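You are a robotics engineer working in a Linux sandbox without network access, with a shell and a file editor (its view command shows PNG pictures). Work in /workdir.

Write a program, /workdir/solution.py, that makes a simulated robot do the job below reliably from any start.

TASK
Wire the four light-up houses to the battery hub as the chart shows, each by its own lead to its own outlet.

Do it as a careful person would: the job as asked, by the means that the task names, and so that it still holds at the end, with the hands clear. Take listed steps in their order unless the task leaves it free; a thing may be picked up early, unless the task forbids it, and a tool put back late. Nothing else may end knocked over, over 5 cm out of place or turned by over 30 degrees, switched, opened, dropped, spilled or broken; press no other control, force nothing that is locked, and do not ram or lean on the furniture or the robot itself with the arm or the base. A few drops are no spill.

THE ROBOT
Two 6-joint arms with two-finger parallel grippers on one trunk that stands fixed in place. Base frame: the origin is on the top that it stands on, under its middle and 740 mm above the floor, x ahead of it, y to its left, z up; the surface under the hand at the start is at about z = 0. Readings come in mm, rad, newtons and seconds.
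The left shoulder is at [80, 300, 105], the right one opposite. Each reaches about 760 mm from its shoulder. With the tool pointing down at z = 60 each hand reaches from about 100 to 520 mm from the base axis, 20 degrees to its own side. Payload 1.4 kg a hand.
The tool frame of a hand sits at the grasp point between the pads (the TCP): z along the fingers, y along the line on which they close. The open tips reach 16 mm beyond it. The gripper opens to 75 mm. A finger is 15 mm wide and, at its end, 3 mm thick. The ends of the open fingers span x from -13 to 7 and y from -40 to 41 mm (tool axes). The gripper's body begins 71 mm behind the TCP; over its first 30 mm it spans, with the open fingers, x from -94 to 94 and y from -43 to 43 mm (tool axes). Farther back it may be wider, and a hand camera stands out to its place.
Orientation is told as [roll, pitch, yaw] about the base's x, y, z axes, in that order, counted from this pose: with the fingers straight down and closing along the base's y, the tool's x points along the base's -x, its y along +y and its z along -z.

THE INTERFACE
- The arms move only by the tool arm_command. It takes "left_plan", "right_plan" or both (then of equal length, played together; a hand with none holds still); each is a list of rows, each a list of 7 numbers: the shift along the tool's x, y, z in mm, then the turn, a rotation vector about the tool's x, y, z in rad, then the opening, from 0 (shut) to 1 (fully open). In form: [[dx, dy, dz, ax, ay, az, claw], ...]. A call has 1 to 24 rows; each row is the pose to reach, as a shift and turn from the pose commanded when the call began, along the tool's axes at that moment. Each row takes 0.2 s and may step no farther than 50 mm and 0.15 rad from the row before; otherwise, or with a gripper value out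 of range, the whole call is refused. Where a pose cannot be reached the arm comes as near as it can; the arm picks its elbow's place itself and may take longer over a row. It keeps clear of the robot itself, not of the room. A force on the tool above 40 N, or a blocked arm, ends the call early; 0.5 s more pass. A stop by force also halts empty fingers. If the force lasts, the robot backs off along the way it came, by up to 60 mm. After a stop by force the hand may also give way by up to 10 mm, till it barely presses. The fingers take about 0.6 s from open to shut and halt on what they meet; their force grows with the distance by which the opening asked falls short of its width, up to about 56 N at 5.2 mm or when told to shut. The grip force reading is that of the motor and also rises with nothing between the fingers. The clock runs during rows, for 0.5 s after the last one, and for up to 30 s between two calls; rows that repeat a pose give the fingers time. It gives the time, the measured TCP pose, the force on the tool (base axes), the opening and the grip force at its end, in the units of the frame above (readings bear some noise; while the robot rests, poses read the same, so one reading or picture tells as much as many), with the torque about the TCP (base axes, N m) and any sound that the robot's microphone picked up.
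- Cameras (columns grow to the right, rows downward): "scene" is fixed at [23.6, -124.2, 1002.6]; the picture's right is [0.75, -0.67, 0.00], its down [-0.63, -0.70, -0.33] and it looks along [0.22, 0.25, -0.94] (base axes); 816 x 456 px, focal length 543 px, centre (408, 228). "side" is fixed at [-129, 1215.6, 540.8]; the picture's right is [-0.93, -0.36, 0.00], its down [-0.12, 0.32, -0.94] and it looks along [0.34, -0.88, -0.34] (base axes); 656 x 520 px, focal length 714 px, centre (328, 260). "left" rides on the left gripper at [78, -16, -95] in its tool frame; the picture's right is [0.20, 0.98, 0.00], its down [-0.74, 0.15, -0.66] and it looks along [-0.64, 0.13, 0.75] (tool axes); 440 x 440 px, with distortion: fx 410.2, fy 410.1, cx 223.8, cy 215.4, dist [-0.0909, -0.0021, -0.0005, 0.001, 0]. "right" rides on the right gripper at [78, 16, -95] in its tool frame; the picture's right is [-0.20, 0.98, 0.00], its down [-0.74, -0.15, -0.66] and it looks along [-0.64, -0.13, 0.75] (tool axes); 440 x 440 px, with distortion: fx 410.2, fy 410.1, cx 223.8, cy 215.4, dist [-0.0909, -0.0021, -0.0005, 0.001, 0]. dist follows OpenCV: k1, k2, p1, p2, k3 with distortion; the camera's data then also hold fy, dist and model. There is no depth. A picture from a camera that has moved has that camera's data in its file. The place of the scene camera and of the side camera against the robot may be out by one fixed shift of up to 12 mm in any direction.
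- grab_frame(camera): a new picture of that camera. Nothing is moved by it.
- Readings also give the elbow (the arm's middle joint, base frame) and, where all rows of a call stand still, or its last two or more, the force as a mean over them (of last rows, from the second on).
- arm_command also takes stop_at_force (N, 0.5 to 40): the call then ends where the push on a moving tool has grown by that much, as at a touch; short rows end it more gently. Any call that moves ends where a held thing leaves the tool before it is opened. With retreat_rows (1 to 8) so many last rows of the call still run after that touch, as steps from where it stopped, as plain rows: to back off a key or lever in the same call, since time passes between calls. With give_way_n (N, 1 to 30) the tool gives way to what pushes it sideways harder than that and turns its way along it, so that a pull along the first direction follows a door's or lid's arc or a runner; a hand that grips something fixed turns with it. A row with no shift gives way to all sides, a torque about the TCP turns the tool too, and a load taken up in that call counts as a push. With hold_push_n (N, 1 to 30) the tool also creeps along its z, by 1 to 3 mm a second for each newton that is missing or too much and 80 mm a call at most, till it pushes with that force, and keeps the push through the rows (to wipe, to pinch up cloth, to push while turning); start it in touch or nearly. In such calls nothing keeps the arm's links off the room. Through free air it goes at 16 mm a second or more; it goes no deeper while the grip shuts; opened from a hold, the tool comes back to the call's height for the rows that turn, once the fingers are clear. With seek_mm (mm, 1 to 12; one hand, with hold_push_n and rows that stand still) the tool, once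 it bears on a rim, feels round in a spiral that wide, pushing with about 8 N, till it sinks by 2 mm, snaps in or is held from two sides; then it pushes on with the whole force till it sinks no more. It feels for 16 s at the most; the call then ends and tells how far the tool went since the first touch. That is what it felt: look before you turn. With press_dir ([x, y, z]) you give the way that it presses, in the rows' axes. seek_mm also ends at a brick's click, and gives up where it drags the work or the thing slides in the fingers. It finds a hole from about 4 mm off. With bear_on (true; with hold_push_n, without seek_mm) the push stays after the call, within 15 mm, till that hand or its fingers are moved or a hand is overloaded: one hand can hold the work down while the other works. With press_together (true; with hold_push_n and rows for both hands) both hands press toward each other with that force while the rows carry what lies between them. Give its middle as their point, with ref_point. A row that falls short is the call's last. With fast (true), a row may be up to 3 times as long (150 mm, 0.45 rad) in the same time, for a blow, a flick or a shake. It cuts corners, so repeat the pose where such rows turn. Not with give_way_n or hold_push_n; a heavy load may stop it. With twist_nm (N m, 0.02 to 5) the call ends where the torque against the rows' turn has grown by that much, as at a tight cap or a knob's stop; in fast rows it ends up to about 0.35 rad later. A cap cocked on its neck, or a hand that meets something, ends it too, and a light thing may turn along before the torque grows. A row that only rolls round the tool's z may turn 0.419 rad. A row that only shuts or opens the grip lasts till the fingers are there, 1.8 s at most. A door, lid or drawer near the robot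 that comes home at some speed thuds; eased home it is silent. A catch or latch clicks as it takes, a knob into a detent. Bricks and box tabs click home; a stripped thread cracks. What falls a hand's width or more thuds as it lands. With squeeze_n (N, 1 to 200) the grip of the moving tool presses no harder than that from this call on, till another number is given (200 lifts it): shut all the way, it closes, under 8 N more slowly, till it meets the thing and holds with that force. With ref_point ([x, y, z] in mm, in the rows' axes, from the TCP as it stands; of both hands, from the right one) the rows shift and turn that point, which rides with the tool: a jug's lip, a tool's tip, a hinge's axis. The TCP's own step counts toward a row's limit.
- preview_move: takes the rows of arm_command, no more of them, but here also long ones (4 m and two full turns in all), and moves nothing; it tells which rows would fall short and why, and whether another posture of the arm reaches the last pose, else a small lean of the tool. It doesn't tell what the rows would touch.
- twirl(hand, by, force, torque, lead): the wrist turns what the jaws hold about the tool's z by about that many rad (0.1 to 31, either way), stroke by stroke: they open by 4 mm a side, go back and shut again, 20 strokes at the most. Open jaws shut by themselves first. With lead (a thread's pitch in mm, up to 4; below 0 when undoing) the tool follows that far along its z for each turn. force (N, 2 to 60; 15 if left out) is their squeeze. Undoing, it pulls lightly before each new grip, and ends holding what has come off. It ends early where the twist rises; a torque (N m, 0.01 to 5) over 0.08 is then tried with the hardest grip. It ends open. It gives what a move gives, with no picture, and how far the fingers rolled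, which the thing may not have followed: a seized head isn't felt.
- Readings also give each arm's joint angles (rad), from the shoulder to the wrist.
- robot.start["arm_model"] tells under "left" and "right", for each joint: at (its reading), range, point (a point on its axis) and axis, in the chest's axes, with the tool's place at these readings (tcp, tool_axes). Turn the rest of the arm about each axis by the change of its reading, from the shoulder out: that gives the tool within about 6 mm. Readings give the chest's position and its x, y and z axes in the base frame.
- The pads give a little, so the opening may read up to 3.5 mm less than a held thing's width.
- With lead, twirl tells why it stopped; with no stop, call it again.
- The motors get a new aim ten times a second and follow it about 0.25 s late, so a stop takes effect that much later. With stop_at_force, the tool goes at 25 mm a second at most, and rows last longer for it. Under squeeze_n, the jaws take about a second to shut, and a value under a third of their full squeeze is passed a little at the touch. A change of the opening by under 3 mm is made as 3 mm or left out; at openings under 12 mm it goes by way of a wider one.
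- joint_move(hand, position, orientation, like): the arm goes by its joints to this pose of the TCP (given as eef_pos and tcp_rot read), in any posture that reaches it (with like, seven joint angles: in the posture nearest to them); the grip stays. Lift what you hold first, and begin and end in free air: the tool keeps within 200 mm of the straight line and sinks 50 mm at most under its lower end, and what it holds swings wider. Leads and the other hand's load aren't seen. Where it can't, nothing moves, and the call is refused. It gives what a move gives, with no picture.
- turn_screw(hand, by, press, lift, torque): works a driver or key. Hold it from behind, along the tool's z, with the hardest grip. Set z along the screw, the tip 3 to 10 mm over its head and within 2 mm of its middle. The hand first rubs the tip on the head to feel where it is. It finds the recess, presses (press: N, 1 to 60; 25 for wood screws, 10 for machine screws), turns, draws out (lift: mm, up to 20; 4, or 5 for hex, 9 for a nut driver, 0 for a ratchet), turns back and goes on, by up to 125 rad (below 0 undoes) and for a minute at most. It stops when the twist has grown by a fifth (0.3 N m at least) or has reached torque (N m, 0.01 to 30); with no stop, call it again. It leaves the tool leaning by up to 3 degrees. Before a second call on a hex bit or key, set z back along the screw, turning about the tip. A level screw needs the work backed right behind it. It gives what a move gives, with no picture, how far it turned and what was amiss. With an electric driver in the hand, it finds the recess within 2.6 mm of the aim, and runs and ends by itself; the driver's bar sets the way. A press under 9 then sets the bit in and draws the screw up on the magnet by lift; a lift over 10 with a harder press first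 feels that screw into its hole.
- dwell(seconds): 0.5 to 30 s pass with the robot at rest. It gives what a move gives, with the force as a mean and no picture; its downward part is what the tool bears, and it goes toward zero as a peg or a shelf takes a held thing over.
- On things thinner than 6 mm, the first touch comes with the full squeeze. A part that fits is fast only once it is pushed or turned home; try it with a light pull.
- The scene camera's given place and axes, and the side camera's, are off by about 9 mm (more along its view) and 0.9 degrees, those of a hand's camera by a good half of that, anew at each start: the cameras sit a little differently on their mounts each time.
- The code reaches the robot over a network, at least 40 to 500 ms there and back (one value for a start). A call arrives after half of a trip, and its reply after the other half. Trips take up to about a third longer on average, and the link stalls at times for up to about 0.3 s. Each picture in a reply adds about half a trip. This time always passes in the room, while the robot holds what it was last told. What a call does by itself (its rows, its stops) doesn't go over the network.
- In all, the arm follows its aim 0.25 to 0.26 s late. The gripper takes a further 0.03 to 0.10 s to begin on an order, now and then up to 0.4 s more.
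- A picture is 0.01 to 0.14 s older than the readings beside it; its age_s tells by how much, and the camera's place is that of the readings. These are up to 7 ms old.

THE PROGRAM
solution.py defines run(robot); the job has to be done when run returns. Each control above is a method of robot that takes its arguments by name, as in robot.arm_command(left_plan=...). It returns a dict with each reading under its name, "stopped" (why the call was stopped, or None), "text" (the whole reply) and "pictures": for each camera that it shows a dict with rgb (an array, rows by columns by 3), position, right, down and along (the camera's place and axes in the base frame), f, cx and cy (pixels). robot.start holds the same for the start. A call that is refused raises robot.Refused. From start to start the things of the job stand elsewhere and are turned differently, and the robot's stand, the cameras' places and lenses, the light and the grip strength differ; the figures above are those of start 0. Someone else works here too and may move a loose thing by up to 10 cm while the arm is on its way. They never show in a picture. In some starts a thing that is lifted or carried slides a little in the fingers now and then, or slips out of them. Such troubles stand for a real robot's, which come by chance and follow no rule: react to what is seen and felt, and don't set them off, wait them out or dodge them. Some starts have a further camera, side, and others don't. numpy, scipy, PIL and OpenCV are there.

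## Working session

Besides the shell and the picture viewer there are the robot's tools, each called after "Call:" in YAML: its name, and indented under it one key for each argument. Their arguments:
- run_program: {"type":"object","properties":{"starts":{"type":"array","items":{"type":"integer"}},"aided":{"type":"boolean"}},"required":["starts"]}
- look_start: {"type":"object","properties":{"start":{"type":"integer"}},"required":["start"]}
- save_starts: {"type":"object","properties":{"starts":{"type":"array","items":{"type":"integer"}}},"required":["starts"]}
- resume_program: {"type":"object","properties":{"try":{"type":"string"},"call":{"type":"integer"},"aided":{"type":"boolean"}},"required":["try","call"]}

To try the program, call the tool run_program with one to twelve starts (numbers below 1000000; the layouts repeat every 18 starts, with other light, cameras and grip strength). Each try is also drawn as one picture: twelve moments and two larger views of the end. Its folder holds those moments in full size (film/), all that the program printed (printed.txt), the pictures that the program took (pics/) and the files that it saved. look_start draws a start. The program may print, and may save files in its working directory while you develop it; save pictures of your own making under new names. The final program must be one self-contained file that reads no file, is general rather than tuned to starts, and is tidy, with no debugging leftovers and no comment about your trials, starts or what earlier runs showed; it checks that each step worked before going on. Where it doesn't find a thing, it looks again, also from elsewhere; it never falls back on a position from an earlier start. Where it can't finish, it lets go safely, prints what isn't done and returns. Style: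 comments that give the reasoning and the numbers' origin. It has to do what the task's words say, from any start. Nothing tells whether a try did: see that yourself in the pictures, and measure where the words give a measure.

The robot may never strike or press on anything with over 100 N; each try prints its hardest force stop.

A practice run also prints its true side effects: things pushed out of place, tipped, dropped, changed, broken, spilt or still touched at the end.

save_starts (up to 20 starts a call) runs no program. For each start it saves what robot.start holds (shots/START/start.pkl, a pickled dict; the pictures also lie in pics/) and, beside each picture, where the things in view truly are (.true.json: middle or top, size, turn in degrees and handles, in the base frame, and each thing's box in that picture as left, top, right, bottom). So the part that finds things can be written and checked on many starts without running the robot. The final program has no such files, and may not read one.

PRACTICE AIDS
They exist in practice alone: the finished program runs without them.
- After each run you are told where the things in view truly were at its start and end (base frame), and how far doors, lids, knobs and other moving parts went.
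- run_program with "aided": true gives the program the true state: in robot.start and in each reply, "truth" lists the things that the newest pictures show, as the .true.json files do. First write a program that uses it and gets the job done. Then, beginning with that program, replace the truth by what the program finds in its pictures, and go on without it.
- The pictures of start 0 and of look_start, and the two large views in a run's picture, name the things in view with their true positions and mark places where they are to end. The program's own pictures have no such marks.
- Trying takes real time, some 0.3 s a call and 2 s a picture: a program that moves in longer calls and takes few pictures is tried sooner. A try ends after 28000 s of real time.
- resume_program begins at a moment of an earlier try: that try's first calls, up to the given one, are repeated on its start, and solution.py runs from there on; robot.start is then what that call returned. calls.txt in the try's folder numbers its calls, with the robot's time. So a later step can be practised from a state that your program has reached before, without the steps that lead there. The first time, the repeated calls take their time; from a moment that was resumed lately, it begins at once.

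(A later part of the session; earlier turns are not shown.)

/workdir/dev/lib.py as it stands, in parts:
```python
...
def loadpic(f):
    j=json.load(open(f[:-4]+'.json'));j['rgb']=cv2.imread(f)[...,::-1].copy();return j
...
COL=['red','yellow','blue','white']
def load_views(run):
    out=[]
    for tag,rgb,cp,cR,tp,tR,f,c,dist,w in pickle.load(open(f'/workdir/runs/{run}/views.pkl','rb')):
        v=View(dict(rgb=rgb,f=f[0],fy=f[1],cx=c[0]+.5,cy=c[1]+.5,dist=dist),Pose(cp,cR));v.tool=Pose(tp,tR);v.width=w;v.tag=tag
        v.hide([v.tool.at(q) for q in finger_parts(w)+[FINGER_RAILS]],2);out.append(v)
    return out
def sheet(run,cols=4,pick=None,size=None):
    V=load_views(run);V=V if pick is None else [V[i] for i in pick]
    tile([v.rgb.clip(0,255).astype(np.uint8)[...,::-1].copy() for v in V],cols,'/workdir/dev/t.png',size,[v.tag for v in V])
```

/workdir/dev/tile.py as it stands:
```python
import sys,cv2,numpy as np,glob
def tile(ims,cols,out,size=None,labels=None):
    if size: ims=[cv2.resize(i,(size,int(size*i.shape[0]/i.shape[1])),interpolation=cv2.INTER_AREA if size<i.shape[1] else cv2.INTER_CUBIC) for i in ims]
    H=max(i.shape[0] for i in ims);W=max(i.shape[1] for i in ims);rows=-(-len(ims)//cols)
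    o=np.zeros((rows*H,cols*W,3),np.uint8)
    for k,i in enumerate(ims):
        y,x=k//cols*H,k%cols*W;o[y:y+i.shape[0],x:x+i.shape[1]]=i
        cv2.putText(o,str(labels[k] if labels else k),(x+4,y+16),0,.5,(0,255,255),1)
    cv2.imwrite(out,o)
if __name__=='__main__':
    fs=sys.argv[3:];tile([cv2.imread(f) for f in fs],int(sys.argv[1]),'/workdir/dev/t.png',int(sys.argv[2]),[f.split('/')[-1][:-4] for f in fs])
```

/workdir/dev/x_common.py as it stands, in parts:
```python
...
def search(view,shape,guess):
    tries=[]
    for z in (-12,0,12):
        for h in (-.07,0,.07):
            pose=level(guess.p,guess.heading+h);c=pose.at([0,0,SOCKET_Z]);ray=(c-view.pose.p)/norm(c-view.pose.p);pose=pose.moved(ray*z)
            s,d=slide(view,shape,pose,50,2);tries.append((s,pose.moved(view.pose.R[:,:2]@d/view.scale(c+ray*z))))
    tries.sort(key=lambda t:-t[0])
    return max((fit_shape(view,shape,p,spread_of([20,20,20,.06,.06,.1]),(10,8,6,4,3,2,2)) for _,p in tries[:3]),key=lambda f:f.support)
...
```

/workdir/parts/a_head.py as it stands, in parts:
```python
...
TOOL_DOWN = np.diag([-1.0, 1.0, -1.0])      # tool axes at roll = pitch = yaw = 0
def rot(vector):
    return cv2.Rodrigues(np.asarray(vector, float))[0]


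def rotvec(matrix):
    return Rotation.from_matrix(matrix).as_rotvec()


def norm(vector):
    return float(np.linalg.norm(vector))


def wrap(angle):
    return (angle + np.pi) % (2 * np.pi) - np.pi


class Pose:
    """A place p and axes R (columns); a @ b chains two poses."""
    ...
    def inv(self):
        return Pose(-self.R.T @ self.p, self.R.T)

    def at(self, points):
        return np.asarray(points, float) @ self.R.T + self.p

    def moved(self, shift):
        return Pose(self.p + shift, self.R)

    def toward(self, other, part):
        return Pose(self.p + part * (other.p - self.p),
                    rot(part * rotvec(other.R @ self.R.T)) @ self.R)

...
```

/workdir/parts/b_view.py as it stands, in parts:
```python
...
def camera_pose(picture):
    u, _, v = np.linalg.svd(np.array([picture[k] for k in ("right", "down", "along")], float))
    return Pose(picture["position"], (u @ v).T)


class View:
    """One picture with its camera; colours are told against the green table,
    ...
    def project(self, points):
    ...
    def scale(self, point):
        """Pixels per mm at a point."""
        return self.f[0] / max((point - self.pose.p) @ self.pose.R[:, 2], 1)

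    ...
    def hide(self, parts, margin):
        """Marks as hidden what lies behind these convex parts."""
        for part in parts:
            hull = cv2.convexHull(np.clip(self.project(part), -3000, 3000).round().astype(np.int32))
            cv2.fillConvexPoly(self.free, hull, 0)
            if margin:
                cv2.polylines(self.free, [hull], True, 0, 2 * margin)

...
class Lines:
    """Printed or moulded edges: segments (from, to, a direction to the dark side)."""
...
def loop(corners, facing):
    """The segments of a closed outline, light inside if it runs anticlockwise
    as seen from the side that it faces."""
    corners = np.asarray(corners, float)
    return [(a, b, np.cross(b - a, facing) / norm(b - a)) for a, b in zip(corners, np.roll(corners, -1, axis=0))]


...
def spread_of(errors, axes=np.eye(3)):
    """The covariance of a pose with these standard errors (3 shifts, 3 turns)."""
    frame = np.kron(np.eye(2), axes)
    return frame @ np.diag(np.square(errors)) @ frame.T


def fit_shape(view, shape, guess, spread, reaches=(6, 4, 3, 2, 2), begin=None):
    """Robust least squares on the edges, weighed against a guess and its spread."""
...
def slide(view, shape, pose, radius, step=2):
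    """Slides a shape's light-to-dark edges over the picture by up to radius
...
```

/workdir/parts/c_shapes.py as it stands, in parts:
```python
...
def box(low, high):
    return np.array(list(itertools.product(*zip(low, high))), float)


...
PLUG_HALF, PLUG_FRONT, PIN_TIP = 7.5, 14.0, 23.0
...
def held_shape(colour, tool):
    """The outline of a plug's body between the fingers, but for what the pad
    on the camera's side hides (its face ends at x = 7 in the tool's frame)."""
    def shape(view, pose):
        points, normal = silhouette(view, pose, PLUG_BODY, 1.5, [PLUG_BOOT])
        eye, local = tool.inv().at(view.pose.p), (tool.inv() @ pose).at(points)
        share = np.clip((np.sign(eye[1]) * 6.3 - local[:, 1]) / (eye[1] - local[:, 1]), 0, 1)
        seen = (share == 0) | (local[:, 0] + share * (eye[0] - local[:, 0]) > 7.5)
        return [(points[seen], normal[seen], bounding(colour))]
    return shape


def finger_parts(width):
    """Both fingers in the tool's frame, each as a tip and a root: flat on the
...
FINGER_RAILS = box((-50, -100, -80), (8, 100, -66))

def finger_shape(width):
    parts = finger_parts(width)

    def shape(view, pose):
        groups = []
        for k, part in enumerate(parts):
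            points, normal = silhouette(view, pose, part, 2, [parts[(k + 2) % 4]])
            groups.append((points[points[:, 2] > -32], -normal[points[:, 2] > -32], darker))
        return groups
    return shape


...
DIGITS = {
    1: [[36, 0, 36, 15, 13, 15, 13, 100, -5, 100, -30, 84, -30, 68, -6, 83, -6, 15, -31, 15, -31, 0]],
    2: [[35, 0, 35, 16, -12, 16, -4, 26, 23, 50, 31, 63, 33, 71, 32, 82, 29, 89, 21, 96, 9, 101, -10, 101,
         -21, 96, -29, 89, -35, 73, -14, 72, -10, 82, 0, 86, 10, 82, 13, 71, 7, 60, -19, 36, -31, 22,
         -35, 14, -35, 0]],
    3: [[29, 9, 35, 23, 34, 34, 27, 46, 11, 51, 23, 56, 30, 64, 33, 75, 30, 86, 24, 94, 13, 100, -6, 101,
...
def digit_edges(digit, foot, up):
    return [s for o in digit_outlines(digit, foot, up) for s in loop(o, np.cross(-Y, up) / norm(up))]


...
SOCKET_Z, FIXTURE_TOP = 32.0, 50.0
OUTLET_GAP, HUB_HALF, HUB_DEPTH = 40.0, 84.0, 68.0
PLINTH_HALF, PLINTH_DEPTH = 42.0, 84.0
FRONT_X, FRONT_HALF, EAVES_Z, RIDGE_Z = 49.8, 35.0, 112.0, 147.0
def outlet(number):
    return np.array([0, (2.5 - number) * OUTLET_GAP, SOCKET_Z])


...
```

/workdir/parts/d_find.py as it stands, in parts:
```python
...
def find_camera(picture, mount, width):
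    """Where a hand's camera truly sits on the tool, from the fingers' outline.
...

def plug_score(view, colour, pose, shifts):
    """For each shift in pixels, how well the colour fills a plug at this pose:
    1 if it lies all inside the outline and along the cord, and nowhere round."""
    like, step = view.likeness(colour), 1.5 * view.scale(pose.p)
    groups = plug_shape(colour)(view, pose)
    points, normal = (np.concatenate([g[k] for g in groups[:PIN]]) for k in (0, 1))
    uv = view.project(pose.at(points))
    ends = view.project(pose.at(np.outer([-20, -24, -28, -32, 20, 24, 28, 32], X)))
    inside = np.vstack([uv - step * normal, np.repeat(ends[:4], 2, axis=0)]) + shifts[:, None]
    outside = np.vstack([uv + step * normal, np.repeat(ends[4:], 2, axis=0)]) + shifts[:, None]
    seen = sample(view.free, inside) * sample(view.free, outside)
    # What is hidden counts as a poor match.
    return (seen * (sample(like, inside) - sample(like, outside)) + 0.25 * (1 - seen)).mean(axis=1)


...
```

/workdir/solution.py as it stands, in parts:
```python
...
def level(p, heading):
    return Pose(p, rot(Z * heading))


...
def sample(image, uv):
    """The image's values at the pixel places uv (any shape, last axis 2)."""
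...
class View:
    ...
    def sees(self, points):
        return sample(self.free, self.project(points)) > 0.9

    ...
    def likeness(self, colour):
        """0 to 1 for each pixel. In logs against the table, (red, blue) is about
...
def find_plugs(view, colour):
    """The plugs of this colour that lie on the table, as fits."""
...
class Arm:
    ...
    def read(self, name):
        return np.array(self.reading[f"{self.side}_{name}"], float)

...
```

View /workdir/dev/t.png

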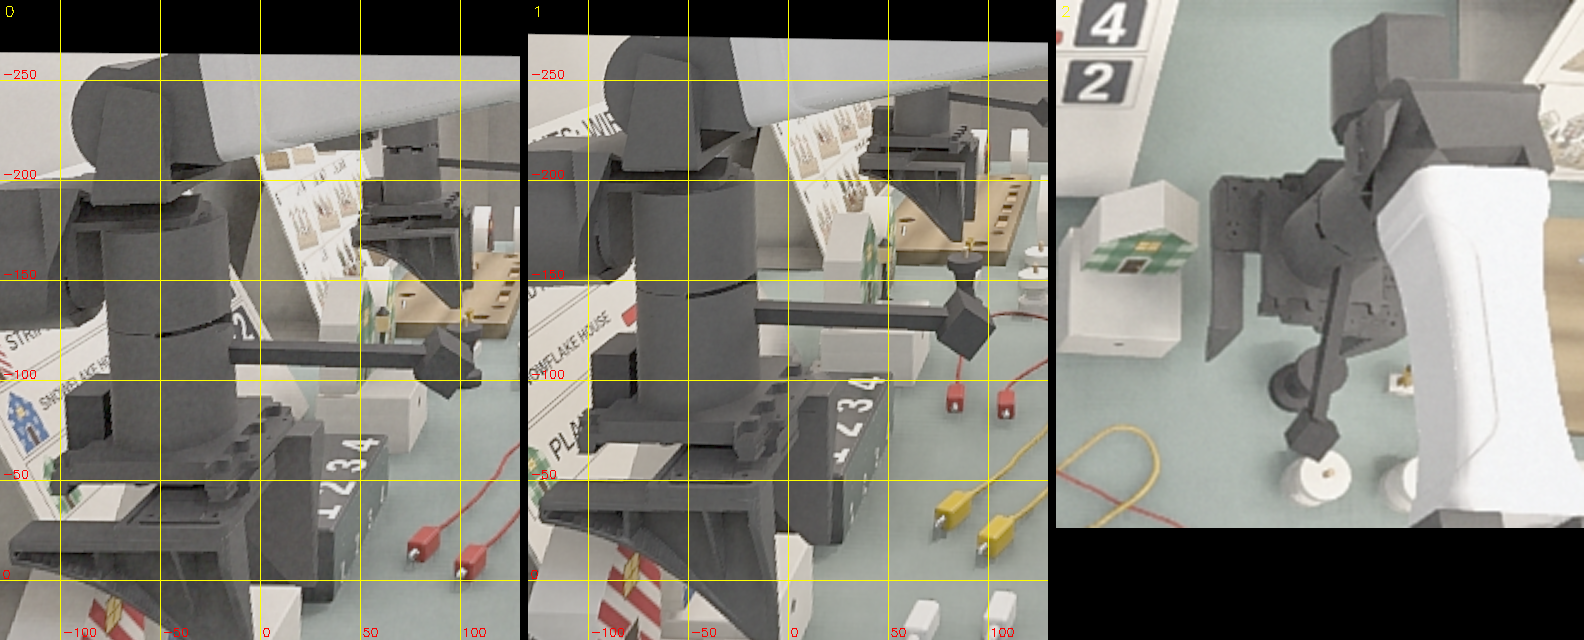

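```bash
cd /workdir
cat > parts/e_arm.py <<'E'

# ---------------------------------------------------------------- the arms

class Trouble(Exception):
    """A step did not work; it may be tried again."""


def hand_pose(p, heading, tilt):
    """The fingers point down and, by tilt, ahead; the camera is behind them."""
    return Pose(p, rot(Z * heading) @ rot(-Y * tilt) @ TOOL_DOWN)


class Kinematics:
    """The six real joints of an arm (the model's third is a dummy)."""
    USED = [0, 1, 3, 4, 5, 6]

    def __init__(self, start, side):
        model = start["arm_model"][side]
        chest = Pose(start["chest position"], Rotation.from_matrix(np.array(start["chest axes"]).T).as_matrix())
        self.home, self.range = (np.array(model[k])[self.USED] for k in ("at", "range"))
        self.points = chest.at(np.array(model["point"])[self.USED])
        self.axes = np.array(model["axis"])[self.USED] @ chest.R.T
        self.axes /= np.linalg.norm(self.axes, axis=1, keepdims=True)
        self.tool = chest @ Pose(model["tcp"], Rotation.from_matrix(np.array(model["tool_axes"]).T).as_matrix())
        self.base = self.points[0] * [1, 1, 0]

    def bearing(self, point):
        return float(np.arctan2(point[1] - self.base[1], point[0] - self.base[0]))

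    def forward(self, q):
        """The tool's pose and its Jacobian."""
        link, points, axes = Pose(), [], []
        for point, axis, angle in zip(self.points, self.axes, q - self.home):
            points.append(link.at(point))
            axes.append(link.R @ axis)
            turn = rot(axis * angle)
            link = link @ Pose(point - turn @ point, turn)
        tool = link @ self.tool
        return tool, np.vstack([np.cross(axes, tool.p - np.array(points)).T, np.array(axes).T])

    def solve(self, goal, q=None):
        """Joint angles for a pose, and how far (rad) they keep from the joints'
        ends and from a stretched elbow; below 0 if it is out of reach."""
        if q is None:
            q = self.home.copy()
            q[0] += (self.bearing(goal.p) - self.bearing(self.tool.p)) * self.axes[0, 2]
            q[5] += wrap(np.arctan2(-goal.R[0, 1], goal.R[1, 1]) - self.bearing(goal.p)) * self.axes[5, 2]
        for _ in range(16):
            tool, jacobian = self.forward(q)
            miss = np.r_[(goal.p - tool.p) / 200, rotvec(goal.R @ tool.R.T)]
            if abs(miss).max() < 5e-5:
                # The elbow is straight at 0.24 rad.
                return q, min((q - self.range[:, 0]).min(), (self.range[:, 1] - q).min(), q[2] - 0.45)
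            jacobian[:3] /= 200
            step = np.linalg.solve(jacobian.T @ jacobian + 2e-4 * np.eye(6), jacobian.T @ miss)
            q = q + step * min(1, 0.4 / (abs(step).max() + 1e-9))
        return q, -1.0

    def route(self, start, q, goal, speed):
        """Joint angles row by row, easing in and out. The TCP goes straight; the
        hand turns as its joints would, so never through the roll's dead sector."""
        end, room = self.solve(goal, q if norm(rotvec(goal.R @ start.R.T)) < 0.5 else None)
        if room < 0.02:
            raise Trouble("a pose is out of reach")
        # A radian counts as the 250 mm from the wrist to the fingertips.
        length = max(norm(goal.p - start.p), 250 * abs(end - q).max())
        count = int(np.ceil(max(1.5 * length / (0.2 * speed), 0.55 * length ** 0.5, 1)))
        route = [q]
        for share in (1 - np.cos(np.pi * np.arange(1, count + 1) / count)) / 2:
            between = q + share * (end - q)
            step, room = self.solve(Pose(start.toward(goal, share).p, self.forward(between)[0].R), between)
            if room < 0 and share > 0.2:
                raise Trouble("the way is out of reach")
            route.append(step if room >= 0 else between)
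        return np.array(route)


class Arm:
    """Moves one arm. Its joints are springs with dry friction: each stops short
    of its aim by a lag that depends on the way it turns. The aim is led by that
    lag, and the lag is learnt from the readings as the arm goes."""
    # Measured by turning each joint to and fro, and by pressing on a plinth.
    LAG = np.array([[-8, -24, -20, -16, -14, -15], [8, 18, 14, 16, 14, 15]]) / 1000
    STIFFNESS = np.array([80, 80, 80, 10, 10, 10]) * 1000.0     # N mm / rad

    def __init__(self, robot, side):
        self.robot, self.side = robot, side
        self.kin = Kinematics(robot.start, side)
        self.lag = self.LAG.copy()
        self.take(robot.start)
        self.aim = self.pose            # the pose last commanded
        self.opening = 75.0             # the opening last commanded
        self.mount = self.pose.inv() @ camera_pose(robot.start["pictures"][side])
        self.eye = find_camera(robot.start["pictures"][side], self.mount, self.width)

    def take(self, reading):
        place, turn, joints, self.width = (reading[f"{self.side}_{name}"] for name in
                                           ("eef_pos", "tcp_rot", "joint angles", "grip_width"))
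        self.pose = Pose(place, Rotation.from_euler("xyz", turn).as_matrix() @ TOOL_DOWN)
        self.q = self.kin.solve(self.pose, np.array(joints)[self.kin.USED])[0]

    def play(self, aims, opening=None):
        """Sends these aims as rows, with more between where a step is too long."""
        self.opening = self.opening if opening is None else opening
        rows, last = [], self.aim
        for aim in aims:
            count = int(max(norm(aim.p - last.p) / 48, norm(rotvec(aim.R @ last.R.T)) / 0.14)) + 1
            rows += [last.toward(aim, (k + 1) / count) for k in range(count)]
            last = aim
        for first in range(0, len(rows), 24):
            part = rows[first:first + 24]
            steps = [self.aim.inv() @ aim for aim in part]
            plan = [[float(v) for v in (*s.p, *rotvec(s.R), self.opening / 75)] for s in steps]
            reading = self.robot.arm_command(**{f"{self.side}_plan": plan})
            self.take(reading)
            self.aim = part[-1]
            short = [reading[k] for k in reading if k.startswith(f"{self.side} hand")]
            if reading["stopped"] or short:
                self.aim = self.pose
                raise Trouble(f"the {self.side} arm was held up: {reading['stopped'] or short[0]}")

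    def fingers(self, opening):
        self.play([self.aim] * 5, opening)

    def lead(self, turn):
        """How far ahead to aim each joint for this turn; a joint that is to stay
        is aimed at the middle of its slack, where it does not creep."""
        way = np.where(abs(turn) > 0.0008, np.sign(turn), 0)
        return self.lag.mean(axis=0) + 0.9 * way * (self.lag[1] - self.lag[0]) / 2

    def move(self, goal, speed=200, opening=None, learn=True):
        route = self.kin.route(self.pose, self.q, goal, speed)
        turns = [route[min(k + 2, len(route) - 1)] - route[max(k - 3, 0)] for k in range(1, len(route))]
        if norm(route[-1] - route[0]) < 0.15:
            turns = [route[-1] - route[0]] * len(turns)
        low, high = self.kin.range.T
        aims = [np.clip(q + self.lead(turn), low + 0.01, high - 0.01) for q, turn in zip(route[1:], turns)]
        self.play([self.kin.forward(q)[0] for q in aims + aims[-1:]], opening)
        if learn:
            lags = (aims[-1] - self.q - 0.1 * self.lag.mean(axis=0)) / 0.9
            for joint in np.flatnonzero(abs(turns[-1]) > 0.0008):
                way = int(turns[-1][joint] > 0)
                usual = self.LAG[way, joint]
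                self.lag[way, joint] += 0.6 * (np.clip(lags[joint], usual - 0.02, usual + 0.02) - self.lag[way, joint])

    def bent(self, goal, force, point, since):
        """The aim at which the soft joints, coming from the angles since, put the
        hand at the goal and press with this force at this point."""
        q = self.kin.solve(goal, self.q)[0]
        load = self.kin.forward(q)[1].T @ np.r_[force, np.cross(point - goal.p, force)]
        return self.kin.forward(q + load / self.STIFFNESS + self.lead(q - since))[0]

    def look(self):
        """A picture from this hand; it also tells where the hand has crept to."""
        picture = self.robot.grab_frame(camera=self.side)["pictures"][self.side]
        self.pose = camera_pose(picture) @ self.mount.inv()
        self.q = self.kin.solve(self.pose, self.q)[0]
        view = View(picture, self.pose @ self.eye)
        view.tool = self.pose
        view.hide([self.pose.at(part) for part in finger_parts(self.width) + [FINGER_RAILS]], 2)
        return view
E
python3 - <<'E'
import re
p='/workdir/parts/c_shapes.py';s=open(p).read()
s=s.replace('''        seen = (share == 0) | (local[:, 0] + share * (eye[0] - local[:, 0]) > 7.5)
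''','''        through = local + share[:, None] * (eye - local)
        seen = (through[:, 0] > 7.5) | (through[:, 2] > 16.5)
''')
s=s.replace('''on the camera's side hides (its face ends at x = 7 in the tool's frame)."""''','''on the camera's side hides (its face ends at x = 7, z = 16 in the tool's frame)."""''')
s=s.replace('''def finger_shape(width):''','''def strung(corners, gap=9):
    """Points along a line through these corners."""
    corners = np.array(corners, float)
    return np.vstack([np.linspace(a, b, int(norm(b - a) / gap) + 2) for a, b in zip(corners, corners[1:])])


def hand_points(mount, width):
    """Points on the edges of a hand, in its tool frame: the fingers with the
    beak that stands out ahead of them, the body, the wrist and the camera."""
    finger = strung([(-10, 5, -11), (-45, 28, -55), (-94, 28, -55), (-94, 0, -52), (-70, 8, -44), (-47, 5, -33),
                     (-10.7, 1, 10.8), (-2.8, 0, 16), (7, 2.9, 16), (7, 7.6, -11), (7, 22.8, -47), (2, 28, -55),
                     (-45, 28, -55)]) + Y * width / 2
    body = strung([(8, 0, -71), (8, 43, -71), (-94, 43, -71), (-94, 0, -71), (-80, 35, -130), (-140, 35, -130),
                   (-140, 35, -200), (-90, 45, -270), (-10, 45, -270), (-12, 35, -85)], 15)
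    camera = np.vstack([mount.at(box((-13, -13, -26), (13, 13, 0))), strung([mount.p - 12 * Z, (-12, 0, -110)], 15)])
    return np.vstack([finger, finger * [1, -1, 1], body, body * [1, -1, 1], camera])


def finger_shape(width):''')
s+='''

# The chart's frame lies in its lowest number's square, x into the card, z up
# along it. The card leans back by 0.35 rad, about 160 mm behind the hub's face.
CHART_ROWS = np.outer(np.arange(4), Z * 50.0)
CHART_SQUARE, CHART_BAR, CHART_ICON = (0, 0, 23, 19.6), (106, -11.4, 75, 6.6), (345, -5, 12, 13)


def patch(centre, y, z, half_y, half_z, count=2):
    """A grid of points over an upright rectangle."""
    return np.array([(0, y + a * half_y, z + b * half_z) for a in np.linspace(-1, 1, count)
                     for b in np.linspace(-1, 1, count)]) + centre


CHART_LINES = [Lines([s for row in CHART_ROWS for s in loop(patch(row, *field)[[0, 2, 3, 1]], -X)], gap=gap)
               for field, gap in ((CHART_SQUARE, 4), (CHART_BAR, 10))]
CHART_DIGITS = {n: Lines(digit_edges(n, Z * -15.5, Z * 31)) for n in DIGITS}


def chart_shape(view, pose):
    """The dark squares with the outlets' numbers and the bars in the leads' colours."""
    return [lines(view, pose) for lines in CHART_LINES]
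'''
open(p,'w').write(s)
p='/workdir/parts/d_find.py';s=open(p).read()
s=s.replace('''def plug_score(''','''def search(view, shape, guesses, turns=(-0.07, 0, 0.07)):
    """Fits of a shape from guesses that may be 50 px off across the view, a
    tenth along it, and turned; one for each place, the best first."""
    tries = []
    for guess, nearer, turn in itertools.product(guesses, (-0.07, 0, 0.07), turns):
        pose = Pose(guess.p + nearer * (view.pose.p - guess.p), rot(Z * turn) @ guess.R)
        score, shift = slide(view, shape, pose, 50)
        tries.append((score, pose.moved(view.pose.R[:, :2] @ shift / view.scale(pose.p))))
    fits, begun = [], []
    for score, pose in sorted(tries, key=lambda t: -t[0]):
        spot = view.project(pose.p)
        if score > 0.15 and len(begun) < 9 and sum(norm(spot - other) < 25 for other in begun) < 3:
            begun.append(spot)
            fits.append(fit_shape(view, shape, pose, spread_of([20, 20, 20, 0.06, 0.06, 0.1]), (10, 8, 6, 4, 3, 2, 2)))
    fits.sort(key=lambda fit: -fit.support * min(fit.count, 150))
    return [fit for k, fit in enumerate(fits) if all(norm(fit.pose.p - f.pose.p) > 50 for f in fits[:k])]


def plug_score(''')
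open(p,'w').write(s)
E
cat > dev/t1.py <<'E'
exec(open('/workdir/dev/lib.py').read())
st=pickle.load(open(f'shots/16/start.pkl','rb'));k=Kinematics(st,'left')
for tilt in (0,.15,.3,.5,.65,.8):
    print('tilt',tilt)
    for r in (150,200,250,300,350,400,450,500):
        print('  r',r,' '.join(f"{max(k.solve(hand_pose([60+r,300,z],0,tilt))[1],-.1):5.2f}" for z in (80,130,180,230,280,330,380,430)),end=' |' if r%100 else '\n')
t=time.time()
for _ in range(50): k.solve(hand_pose([300,100,50],-1,.5))
print((time.time()-t)/50)
for s in (1,3,15,0,2,14):
    v=View(loadpic(f'shots/{s}/pics/000_scene.png'));t=time.time()
    F=search(v,chart_shape,[Pose([588,y,107],rot(Y*.35)) for y in range(-300,301,150)])
    print(s,round(time.time()-t,1),[(round(f.support,2),f.count,f.pose.p,np.degrees(rotvec(f.pose.R))) for f in F[:2]])
E
python3 dev/t1.py
```

```text
tilt 0
  r 150  0.36  0.15 -0.04 -0.10 -0.10 -0.10 -0.10 -0.10 |  r 200  0.40  0.19 -0.00 -0.10 -0.10 -0.10 -0.10 -0.10
  r 250  0.39  0.20 -0.01 -0.10 -0.10 -0.10 -0.10 -0.10 |  r 300  0.36  0.16 -0.05 -0.10 -0.10 -0.10 -0.10 -0.10
  r 350  0.28  0.08 -0.10 -0.10 -0.10 -0.10 -0.10 -0.10 |  r 400  0.14 -0.10 -0.10 -0.10 -0.10 -0.10 -0.10 -0.10
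  r 450 -0.10 -0.10 -0.10 -0.10 -0.10 -0.10 -0.10 -0.10 |  r 500 -0.10 -0.10 -0.10 -0.10 -0.10 -0.10 -0.10 -0.10
tilt 0.15
  r 150  0.43  0.23  0.05 -0.10 -0.10 -0.10 -0.10 -0.10 |  r 200  0.50  0.30  0.11 -0.09 -0.10 -0.10 -0.10 -0.10
  r 250  0.53  0.33  0.13 -0.08 -0.10 -0.10 -0.10 -0.10 |  r 300  0.52  0.33  0.12 -0.10 -0.10 -0.10 -0.10 -0.10
  r 350  0.47  0.28  0.06 -0.10 -0.10 -0.10 -0.10 -0.10 |  r 400  0.38  0.18 -0.09 -0.10 -0.10 -0.10 -0.10 -0.10
  r 450  0.22 -0.10 -0.10 -0.10 -0.10 -0.10 -0.10 -0.10 |  r 500 -0.10 -0.10 -0.10 -0.10 -0.10 -0.10 -0.10 -0.10
tilt 0.3
  r 150  0.50  0.31  0.14 -0.04 -0.10 -0.10 -0.10 -0.10 |  r 200  0.61  0.41  0.22  0.04 -0.10 -0.10 -0.10 -0.10
  r 250  0.67  0.47  0.28  0.08 -0.10 -0.10 -0.10 -0.10 |  r 300  0.69  0.49  0.29  0.08 -0.10 -0.10 -0.10 -0.10
  r 350  0.67  0.47  0.27  0.03 -0.10 -0.10 -0.10 -0.10 |  r 400  0.61  0.41  0.19 -0.10 -0.10 -0.10 -0.10 -0.10
  r 450  0.51  0.29 -0.03 -0.10 -0.10 -0.10 -0.10 -0.10 |  r 500  0.28 -0.10 -0.10 -0.10 -0.10 -0.10 -0.10 -0.10
tilt 0.5
  r 150  0.53  0.42  0.26  0.10 -0.07 -0.10 -0.10 -0.10 |  r 200  0.60  0.56  0.38  0.21  0.02 -0.10 -0.10 -0.10
  r 250  0.72  0.66  0.47  0.28  0.08 -0.10 -0.10 -0.10 |  r 300  0.87  0.71  0.52  0.32  0.10 -0.10 -0.10 -0.10
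  r 350  0.93  0.73  0.53  0.32  0.08 -0.10 -0.10 -0.10 |  r 400  0.91  0.71  0.51  0.28 -0.04 -0.10 -0.10 -0.10
  r 450  0.85  0.65  0.44  0.15 -0.10 -0.10 -0.10 -0.10 |  r 500  0.74  0.53  0.17 -0.10 -0.10 -0.10 -0.10 -0.10
tilt 0.65
  r 150  0.44  0.49  0.35  0.21  0.06 -0.10 -0.10 -0.10 |  r 200  0.49  0.66  0.50  0.34  0.17 -0.03 -0.10 -0.10
  r 250  0.58  0.78  0.61  0.43  0.25  0.04 -0.10 -0.10 |  r 300  0.71  0.89  0.69  0.50  0.30  0.07 -0.10 -0.10
  r 350  0.88  0.93  0.73  0.53  0.32  0.04 -0.10 -0.10 |  r 400  1.07  0.94  0.74  0.53  0.29 -0.10 -0.10 -0.10
  r 450  1.10  0.90  0.70  0.48  0.17 -0.10 -0.10 -0.10 |  r 500  1.02  0.83  0.61  0.22 -0.10 -0.10 -0.10 -0.10
tilt 0.8
  r 150  0.31  0.41  0.44  0.32  0.18  0.03 -0.10 -0.10 |  r 200  0.38  0.58  0.61  0.47  0.31  0.14 -0.08 -0.10
  r 250  0.45  0.64  0.76  0.59  0.42  0.23 -0.01 -0.10 |  r 300  0.56  0.74  0.87  0.68  0.50  0.29  0.02 -0.10
  r 350  0.71  0.88  0.93  0.74  0.54  0.32 -0.03 -0.10 |  r 400  0.89  1.04  0.96  0.76  0.55  0.30 -0.10 -0.10
  r 450  1.09  1.15  0.96  0.75  0.52  0.02 -0.10 -0.10 |  r 500  1.28  1.11  0.91  0.66  0.22 -0.10 -0.10 -0.10
0.0008354616165161132
1 0.3 [(0.99, 304, array([596.84, -70.59,  96.8 ]), array([ 0.09, 21.83,  1.8 ])), (0.55, 304, array([587.23,  48.89, 109.15]), array([ 7.55, 20.38,  4.12]))]
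3 0.3 [(0.99, 304, array([ 618.57, -255.  ,  109.15]), array([-1.22, 22.1 , -1.84])), (0.48, 294, array([ 576.76, -138.73,  177.74]), array([ 3.76, 15.07, -1.78]))]
15 0.3 [(0.98, 304, array([ 598.42, -221.61,   68.07]), array([-1.83, 25.35, -0.36])), (0.5, 304, array([557.61, -97.47, 139.81]), array([ 2.48, 18.33, -0.75]))]
0 0.3 [(0.99, 304, array([590.52, -84.45,  99.69]), array([ 0.74, 22.62,  0.27])), (0.81, 304, array([609.43, -85.14, 147.03]), array([ 0.58, 21.7 ,  0.15]))]
2 0.3 [(0.99, 304, array([ 607.66, -127.  ,   86.99]), array([-1.41, 22.37,  2.35])), (0.52, 289, array([622.6 ,  97.97,  61.5 ]), array([-4.44, 26.7 , -0.65]))]
14 0.3 [(0.98, 304, array([582.35, 110.85,  94.49]), array([-0.59, 23.18,  0.02])), (0.56, 304, array([619.61, 228.37, 108.72]), array([-4.53, 23.81, -8.39]))]
```

```bash
cd /workdir && sed -i 's/leans back by 0.35 rad, about 160 mm behind/leans back by 0.39 rad, about 170 mm behind/' parts/c_shapes.py && cat > parts/f_room.py <<'E'

# ---------------------------------------------------------------- what is known of the table

COLOURS = ("red", "yellow", "blue", "white")


class Fixture:
    """The hub or a house."""

    def __init__(self, shape):
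        self.shape, self.pose, self.weight = shape, None, 0
        self.front = np.zeros((0, 3))       # colours seen on a house's front

    def blocks(self):
        if self.shape is hub_shape:
            return [(self.pose, (0, -HUB_HALF, 0), (HUB_DEPTH, HUB_HALF, FIXTURE_TOP))]
        return [(self.pose, (0, -PLINTH_HALF, 0), (PLINTH_DEPTH, PLINTH_HALF, FIXTURE_TOP)),
                (self.pose, (FRONT_X, -FRONT_HALF, 0), (PLINTH_DEPTH, FRONT_HALF, EAVES_Z)),
                (self.pose, (FRONT_X, -FRONT_HALF / 2, 0), (PLINTH_DEPTH, FRONT_HALF / 2, RIDGE_Z))]


class Socket:
    def __init__(self, name, fixture, place, colour):
        self.name, self.fixture, self.colour = name, fixture, colour
        self.home = Pose(place - X * PLUG_FRONT)        # a seated plug, in the fixture's frame
        self.filled = False

    @property
    def seat(self):
        return self.fixture.pose @ self.home


class Plug:
    """A plug that lies loose."""

    def __init__(self, colour, pose):
        self.colour, self.pose = colour, pose


class Room:
    # The arms' bases and the pole of the scene camera between them.
    STAND = [(Pose([60, y, 0]), (-50, -50, 0), (50, 50, 150)) for y in (-300, 300)] + [
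        (Pose(), (-60, -50, 0), (45, 50, 900))]

    def __init__(self):
        self.hub, self.houses, self.sockets, self.plugs = None, [], [], []
        self.span = (-np.inf, np.inf)       # the stretch of table, in y, that the job takes up
        self.cells = np.array(list(itertools.product(range(100, 481, 5), range(-800, 801, 5), [3])), float)
        self.cords = {colour: np.zeros(len(self.cells)) for colour in COLOURS}

    @property
    def fixtures(self):
        return self.houses + [self.hub] * (self.hub is not None)

    def open_sockets(self, colour):
        return [s for s in self.sockets if s.colour == colour and not s.filled]

    def loose(self, colour):
        return [p for p in self.plugs if p.colour == colour]

    def before_row(self, points):
        """How far these points lie before the faces with the sockets."""
        return -self.hub.pose.inv().at(points)[..., 0]

    def obstacles(self, but=None):
        """A function that gives points' distances from all that a hand must not meet."""
        blocks = self.STAND + [b for f in self.fixtures for b in f.blocks()]
        blocks += [(p.pose, (-23, -PLUG_HALF, -PLUG_HALF), (PIN_TIP, PLUG_HALF, PLUG_HALF))
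                   for p in self.plugs if p is not but]
        blocks += [(s.seat, (-35, -PLUG_HALF, -SOCKET_Z), (PLUG_FRONT, PLUG_HALF, PLUG_HALF))
                   for s in self.sockets if s.filled and s is not but]
        if np.isfinite(self.span).all():
            # Other things stand beyond the row's ends, none higher than a house's eaves.
            blocks += [(Pose(Y * self.span[0]), (120, -900, 0), (900, 0, EAVES_Z)),
                       (Pose(Y * self.span[1]), (120, 0, 0), (900, 900, EAVES_Z)),
                       (self.hub.pose, (110, -900, 0), (300, 900, 400))]       # the chart and the wall
        low, high = (np.array([b[k] for b in blocks], float) for k in (1, 2))
        axes = np.array([b[0].R for b in blocks])
        centres = np.array([b[0].at(c) for b, c in zip(blocks, (low + high) / 2)])

        def distances(points):
            out = abs((points - centres[:, None]) @ axes) - (high - low)[:, None] / 2
            return (np.linalg.norm(np.maximum(out, 0), axis=2) + np.minimum(out.max(axis=2), 0)).min(axis=0)
        return distances

    @staticmethod
    def plain(view, points):
        """Would a plug that lay at these points show whole and large enough?"""
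        points = np.atleast_2d(points)
        near = (points - view.pose.p) @ view.pose.R[:, 2] < view.f[0] / 1.1
        return near & view.sees(points[:, None] + box((-20, -20, 0), (20, 20, 0))[::2]).all(axis=1) & view.sees(points)

    def note(self, view):
        """Brings the loose plugs and the cords up to date from a picture."""
        depth = (self.cells - view.pose.p) @ view.pose.R[:, 2]
        seen = view.sees(self.cells) & (depth > 50) & (depth < 400) & (self.before_row(self.cells) > 15)
        uv = view.project(self.cells[seen])
        for colour in COLOURS:
            if seen.any():
                self.cords[colour][seen] = sample(cv2.dilate(view.likeness(colour), np.ones((5, 5))), uv)
            wanted = len(self.open_sockets(colour)) if self.sockets else 2
            found = [f for f in find_plugs(view, colour) if self.may_be_loose(f, colour)] if wanted else []
            found.sort(key=lambda fit: -fit.rating)
            old, new = self.loose(colour), []
            for fit in found[:wanted]:
                plug = min(old, key=lambda p: norm(p.pose.p - fit.pose.p), default=None)
                if plug is not None and norm(plug.pose.p - fit.pose.p) < 28:
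                    old.remove(plug)
                else:
                    plug = Plug(colour, None)
                plug.pose = level(fit.pose.p, fit.pose.heading)
                new.append(plug)
            new += [p for p in old if not self.plain(view, p.pose.p)[0]]
            self.plugs = [p for p in self.plugs if p.colour != colour] + new[:wanted]
            log("   note", colour, [(f.pose.p.round(), round(np.degrees(f.pose.heading)), round(f.rating, 2), f.count) for f in found], when=found)

    def may_be_loose(self, fit, colour):
        """Whole plugs rate over 0.8, bits of white things up to 0.7; plugs in sockets lie higher."""
        place = fit.pose.p
        return (fit.rating > (0.72 if colour == "white" else 0.6) and fit.count > 30 and self.before_row(place) > 0
                and self.span[0] - 60 < place[1] < self.span[1] + 60
                and not any(s.filled and s.colour == colour and norm((s.seat.p - place) * [0.6, 1, 1]) < 18
                            for s in self.sockets))


# ---------------------------------------------------------------- getting about

class Hands:
    """Both arms; one works while the other waits out of its way."""
    TRAVEL_Z = 85       # a held plug clears the plinths, and has not far to fall

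    def __init__(self, robot, room):
        self.room, self.arms = room, [Arm(robot, side) for side in ("left", "right")]
        self.busy = None

    def clearance(self, arm, opening, but=None):
        """A function that gives a pose's clearance; the hand may truly be turned
        by some degrees about its fingertips."""
        points, distances = hand_points(arm.mount, opening), self.room.obstacles(but)
        doubt = 0.04 * np.linalg.norm(points - Z * 16, axis=1)
        return lambda pose: float((distances(pose.at(points)) - doubt).min())

    def travel(self, arm, goal, opening=None, but=None):
        """Takes a hand to a pose by the shortest clear way, first parking the other."""
        if self.busy not in (None, arm):
            self.park(self.busy)
        self.busy = arm
        opening = arm.opening if opening is None else opening
        clearance = self.clearance(arm, max(opening, arm.width), but)
        needed = min(8, clearance(arm.pose), clearance(goal)) - 2
        lowest = self.TRAVEL_Z if norm((goal.p - arm.pose.p)[:2]) > 60 else 0

        def by_ways(pose):
            shifts = {(-back, 0, max(0, z - pose.p[2])) for back in (0, 70) for z in (lowest, 135, 185)}
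            return [pose.moved(shift) for shift in shifts if arm.kin.solve(pose.moved(shift))[1] > 0.02] or [pose]

        ways = [[arm.pose, a, b, goal] for a in by_ways(arm.pose) for b in by_ways(goal)]
        for way in sorted(ways, key=lambda w: sum(norm(a.p - b.p) for a, b in zip(w, w[1:]))):
            stops = [way[0]] + [s for s, end in zip(way[1:3], way[::3]) if norm(s.p - end.p) > 5] + [goal]
            try:
                q = arm.q
                for a, b in zip(stops, stops[1:]):
                    route = arm.kin.route(a, q, b, 200)
                    q = route[-1]
                    if any(clearance(arm.kin.forward(step)[0]) < needed for step in route):
                        raise Trouble("the way is not clear")
            except Trouble:
                continue
            for stop in stops[1:]:
                arm.move(stop, opening=opening)
            log("  travel", arm.side, len(stops) - 1, "legs to", goal.p.round(), "miss", (arm.pose.p - goal.p).round(1))
            return
        raise Trouble(f"no clear way for the {arm.side} hand")

    def park(self, arm):
        """High over its own side of the table."""
        out = np.sign(arm.kin.base[1])
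        self.busy = None
        self.travel(arm, hand_pose(arm.kin.base + [230, 80 * out, 190], 0.3 * out, 0.35))
        self.busy = None

    def look_at(self, point, distance=250, tilts=(0.15, 0.3, 0.0, 0.45), heading=None, turn=0.0, above=0.33, opening=75):
        """A view with this point above the picture's middle (by that tangent), where
        the fingers don't hide it; along the heading if there is one, else along the arm."""
        options = []
        for arm, (rank, tilt), aside in itertools.product(self.arms, enumerate(tilts), np.arange(-6, 7) / 4):
            if heading is None or abs(aside) < 0.8:
                axes = hand_pose(point, turn + aside + (arm.kin.bearing(point) if heading is None else heading), tilt).R
                ray = arm.eye.R @ [0, -above, 1] / np.hypot(above, 1)
                pose = Pose(point - axes @ (arm.eye.p + distance * ray), axes)
                cost = 0.4 * rank + abs(aside) * (1 if heading is None else 3) + 1.2 * (arm is not self.busy)
                options.append((cost, arm, pose))
        clearances = {arm: self.clearance(arm, opening) for arm in self.arms}
        for _, arm, pose in sorted(options, key=lambda option: option[0]):
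            if clearances[arm](pose) > 10 and arm.kin.solve(pose)[1] > 0.05:
                self.travel(arm, pose, opening)
                return arm.look()
        return None
E
cat > parts/g_survey.py <<'E'

# ---------------------------------------------------------------- the survey

def tones(view, points):
    """The colours at those of the points that are seen, as logs against the table."""
    uv = view.project(points[view.sees(points)])
    return np.stack([sample(m, uv) for m in (view.red, view.blue, view.light)], -1) if len(uv) else np.zeros((0, 3))


def set_level(view, pose):
    """A fixture stands level on the table, so any tilt is the wrist's misreading:
    turns the view back about the tool, and gives the fixture's pose in it."""
    turn = rot(np.cross(pose.R[:, 2], Z))
    mend = Pose(view.tool.p - turn @ view.tool.p, turn)
    mend = mend.moved(-Z * (mend @ pose).p[2])
    view.pose = mend @ view.pose
    return level((mend @ pose).p, (mend @ pose).heading)


def note_fixtures(room, view, place):
    """Looks for the hub and the houses round a place; true fits have a support
    over 0.8, false ones under 0.5."""
    guesses = [Pose(place * [1, 1, 0] + Y * y) for y in (-80, -40, 0, 40, 80)]
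    fits = [(fit, shape) for shape in (hub_shape, house_shape) for fit in search(view, shape, guesses, (-0.14, 0, 0.14))
            if fit.support > 0.7 and fit.count > 70 and fit.shares.get(0, 0) > 0.5]
    fits.sort(key=lambda pair: -pair[0].count)
    log(" row", place, [(s.__name__[:3], f.pose.p.round(), round(f.support, 2), f.count) for f, s in fits])
    if fits:
        before = view.pose
        set_level(view, fits[0][0].pose)
        mend = view.pose @ before.inv()
    for fit, shape in fits:
        pose = mend @ fit.pose
        if shape is hub_shape:
            fixture = room.hub = room.hub or Fixture(shape)
        else:
            known = [h for h in room.houses if norm(h.pose.p - pose.p) < 45]
            fixture = known[0] if known else Fixture(shape)
            room.houses += [] if known else [fixture]
            fixture.front = np.vstack([fixture.front, tones(view, pose.at(patch(X * FRONT_X, 0, 84, 30, 28, 15)))])
        if fit.count * fit.support > fixture.weight:
            fixture.pose, fixture.weight = level(pose.p * [1, 1, 0], pose.heading), fit.count * fit.support
    return bool(fits)


def find_fixtures(hands, room):
    """Sweeps the far side of the table, first to the left, then to the right,
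    and again along other lines until the hub and four houses are seen."""
    def complete():
        return room.hub is not None and len(room.houses) == 4

    def look(place):
        view = hands.look_at(place, 245, (0.15, 0.3, 0.45), heading=0, above=0.12)
        views.append(view)
        return view is not None and note_fixtures(room, view, place)

    views = []
    # The hands reach sockets to x = 480 or so; things in a row stand 100 to 210 mm apart.
    for x, first in ((430, 300), (400, 250), (460, 250), (430, 275)):
        for ys in (range(first, 801, 100), range(first - 100, -701, -100)):
            empty = 0
            for y in ys:
                if complete() or (empty > 1 and room.fixtures):
                    break
                empty = 0 if look(np.array([x, y, SOCKET_Z])) else empty + 1
    if not complete():
        raise Trouble("the hub and four houses were not all found")
    for fixture in room.fixtures:
        if fixture.weight < 130 or (fixture is not room.hub and len(fixture.front) < 120):
            look(fixture.pose.at(Z * SOCKET_Z))
    places = [f.pose.p[1] for f in room.fixtures]
    room.span = (min(places) - 115, max(places) + 115)
    for view in filter(None, views):
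        room.note(view)
    log("fixtures", [(f.pose.p.round(), round(np.degrees(f.pose.heading), 1), round(f.weight), len(f.front), f.front.mean(0).round(2) if len(f.front) else 0) for f in room.fixtures])


def best_match(scores):
    """The column for each row, each used once, and its lead over the next best match."""
    totals = sorted((sum(scores[k, c] for k, c in enumerate(order)), order)
                    for order in itertools.permutations(range(4)))
    return totals[-1][1], totals[-1][0] - totals[-2][0]


def read_row(view, row, houses):
    """How well a row of the chart fits each house, each colour and each number;
    all zero where its field is hidden."""
    icon, bar, square = (row.at(patch(0, *field, 9)) for field in (CHART_ICON, CHART_BAR, CHART_SQUARE))
    scores = np.zeros((3, 4))
    seen = tones(view, icon)
    if len(seen) > 40:
        scores[0] = [-np.sum(((seen.mean(axis=0) - h.front.mean(axis=0)) * [1, 1, 0.6]) ** 2) for h in houses]
    if view.sees(bar).mean() > 0.3:
        scores[1] = [sample(view.likeness(c), view.project(bar[view.sees(bar)])).mean() for c in COLOURS]
    if view.sees(square).all():
        scores[2] = [fit_shape(view, lambda v, p, lines=lines: [lines(v, p)], row, spread_of([0.7] * 3 + [0.01] * 3),
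                               (2, 2)).support for lines in CHART_DIGITS.values()]
    return scores


def read_chart(hands, room):
    """Reads which house takes which lead and which outlet, looking from more
    places until each of the three columns is beyond doubt."""
    chart = room.hub.pose @ Pose([170, -170, 100], rot(Y * 0.39))
    scores = np.zeros((4, 3, 4))
    for along, turn in ((120, 0), (280, 0), (0, 0), (300, -0.3), (170, 0.3), (400, 0), (-100, 0), (280, 0.3)):
        view = hands.look_at(chart.at([0, along, 75]), 470, (0.7, 0.8, 0.6), room.hub.pose.heading, turn, 0.25, 0)
        fits = view and search(view, chart_shape, [chart.moved(Y * y) for y in range(-160, 161, 80)])
        log(" chart", fits and (fits[0].pose.p.round(), round(fits[0].support, 2), fits[0].count))
        # Shifted by one row, the fit's support is 0.8 at the most.
        if not fits or fits[0].support < 0.87 or fits[0].count < 150:
            continue
        chart = fits[0].pose
        view.hide([pose.at(box(low, high)) for house in room.houses for pose, low, high in house.blocks()], 3)
        scores += [read_row(view, chart @ Pose(row), room.houses) for row in CHART_ROWS]
        (houses, colours, numbers), leads = zip(*(best_match(scores[:, k]) for k in range(3)))
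        log("  ", houses, colours, numbers, np.round(leads, 2))
        if min(leads) > 0.3:
            for house, colour, number in zip(houses, colours, numbers):
                house, colour = room.houses[house], COLOURS[colour]
                room.sockets += [Socket(f"outlet {number + 1}", room.hub, outlet(number + 1), colour),
                                 Socket("its house", house, Z * SOCKET_Z, colour)]
                print(f"{colour} lead: outlet {number + 1} to the house at y = {house.pose.p[1]:.0f}")
            return
    raise Trouble("the chart could not be read")


def hunt(hands, room, colour, near=None, turn=0.0):
    """Looks over the table, first where this lead was last seen, until all its
    loose plugs are known. Tells whether they are."""
    spots = room.cells[(room.cells[:, :2] % 20 == 0).all(axis=1)] + Z * 4.5
    spots = spots[(room.before_row(spots) > 8) & (spots[:, 1] > room.span[0] - 40) & (spots[:, 1] < room.span[1] + 40)]
    middle = room.hub.pose.at([-150, 50, 0])
    while len(room.loose(colour)) < len(room.open_sockets(colour)):
        if not len(spots):
            return False
        hints = [p.pose.p for p in room.loose(colour)] or [middle]
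        cord = room.cells[room.cords[colour] > 0.6]
        apart = np.linalg.norm(spots[:, None] - spots, axis=2)
        worth = np.exp(-np.linalg.norm(spots - (hints[0] if near is None else near), axis=1) / 120)
        if len(cord) and near is None:
            worth += 0.5 * np.exp(-np.linalg.norm(spots[:, None] - cord, axis=2).min(axis=1) / 60)
        best = ((apart < 70) @ worth).argmax() if near is None else worth.argmax()
        view = hands.look_at(spots[best], turn=turn)
        done, near = apart[best] < 30, None
        log(" hunt", colour, spots[best], view is not None)
        if view:
            room.note(view)
            done |= room.plain(view, spots)
        spots = spots[~done]
    return True
E
cat > dev/x_debug.py <<'E'
import pickle,time
np.set_printoptions(suppress=True,precision=2,linewidth=250)
LOG=open('log.txt','w');CLOCK=[0.0];NV=[0];VF=open('views.pkl','wb')
def log(*a,when=True):
    if when:
        s=' '.join(str(x) for x in a).replace('array','').replace('np.float64','').replace('np.int64','')
        for _ in range(4): s=s.replace('  ]',']').replace('[ ','[').replace(',  ',', ').replace('., ',',').replace('.]',']').replace('([','[').replace('])',']')
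        LOG.write(f"{CLOCK[0]:5.0f} v{NV[0]-1:<3} {s}\n");LOG.flush()
def show(p): return f"{p.p.round(1)} {np.degrees(rotvec(p.R)).round(1)}"
_look,_take=Arm.look,Arm.take
def look(self):
    v=_look(self);NV[0]+=1
    pickle.dump((f"{NV[0]-1} {self.side[0]} t{CLOCK[0]:.0f}",v.rgb.clip(0,255).astype(np.uint8),v.pose.p,v.pose.R,v.tool.p,v.tool.R,v.f,v.c,v.dist,float(self.width)),VF);VF.flush()
    return v
def take(self,r):
    CLOCK[0]=r['clock'];_take(self,r)
Arm.look,Arm.take=look,take
E
cat > dev/x_survey.py <<'E'
def run(robot):
    room=Room();hands=Hands(robot,room)
    print([a.eye is not None for a in hands.arms])
    for a in hands.arms[::-1]:
        a.move(Pose(a.pose.p+[-30,0,35],rot(-Y*.25)@a.pose.R))
        if a.side=='right': hands.park(a)
    hands.busy=a
    find_fixtures(hands,room);read_chart(hands,room)
    for c in COLOURS: hunt(hands,room,c)
    print(CLOCK,NV,[(p.colour[0],p.pose.p.round().astype(int).tolist(),round(np.degrees(p.pose.heading))) for p in room.plugs])
    hands.park(hands.busy)
E
cat > dev/build.py <<'E'
import glob,sys,re
s=''.join(open(f).read() for f in sorted(glob.glob('/workdir/parts/*.py')))
if len(sys.argv)==1: s=''.join(l for l in s.splitlines(True) if not re.match(r'\s*log\(',l))
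for f in sys.argv[1:]: s+='\n\n'+open(f).read()
open('/workdir/solution.py','w').write(s.rstrip()+'\n')
compile(s,'solution.py','exec')
E
python3 - <<'E'
p='/workdir/dev/lib.py';s=open(p).read()
s=s.replace('''def load_views(run):
    out=[]
    for tag,rgb,cp,cR,tp,tR,f,c,dist,w in pickle.load(open(f'/workdir/runs/{run}/views.pkl','rb')):
''','''def log(*a,when=True): pass
def raw_views(run):
    f=open(f'/workdir/runs/{run}/views.pkl','rb');out=[]
    while True:
        try: x=pickle.load(f)
        except Exception: return out
        out+=x if isinstance(x,list) else [x]
def load_views(run,pick=None):
    out=[];R=raw_views(run)
    for tag,rgb,cp,cR,tp,tR,f,c,dist,w in (R if pick is None else [R[i] for i in pick if i<len(R)]):
''').replace("V=load_views(run);V=V if pick is None else [V[i] for i in pick]","V=load_views(run,pick)")
open(p,'w').write(s)
E
cat > dev/sheet.py <<'E'
exec(open('/workdir/dev/lib.py').read())
run=sys.argv[1];cols=int(sys.argv[2]);size=int(sys.argv[3]);pick=[]
for a in sys.argv[4:]:
    pick+=list(range(int(a.split('-')[0]),int(a.split('-')[1])+1)) if '-' in a else [int(a)]
sheet(run,cols,pick or None,size)
E
python3 dev/build.py dev/x_debug.py dev/x_survey.py
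```

```text
(no output)
```

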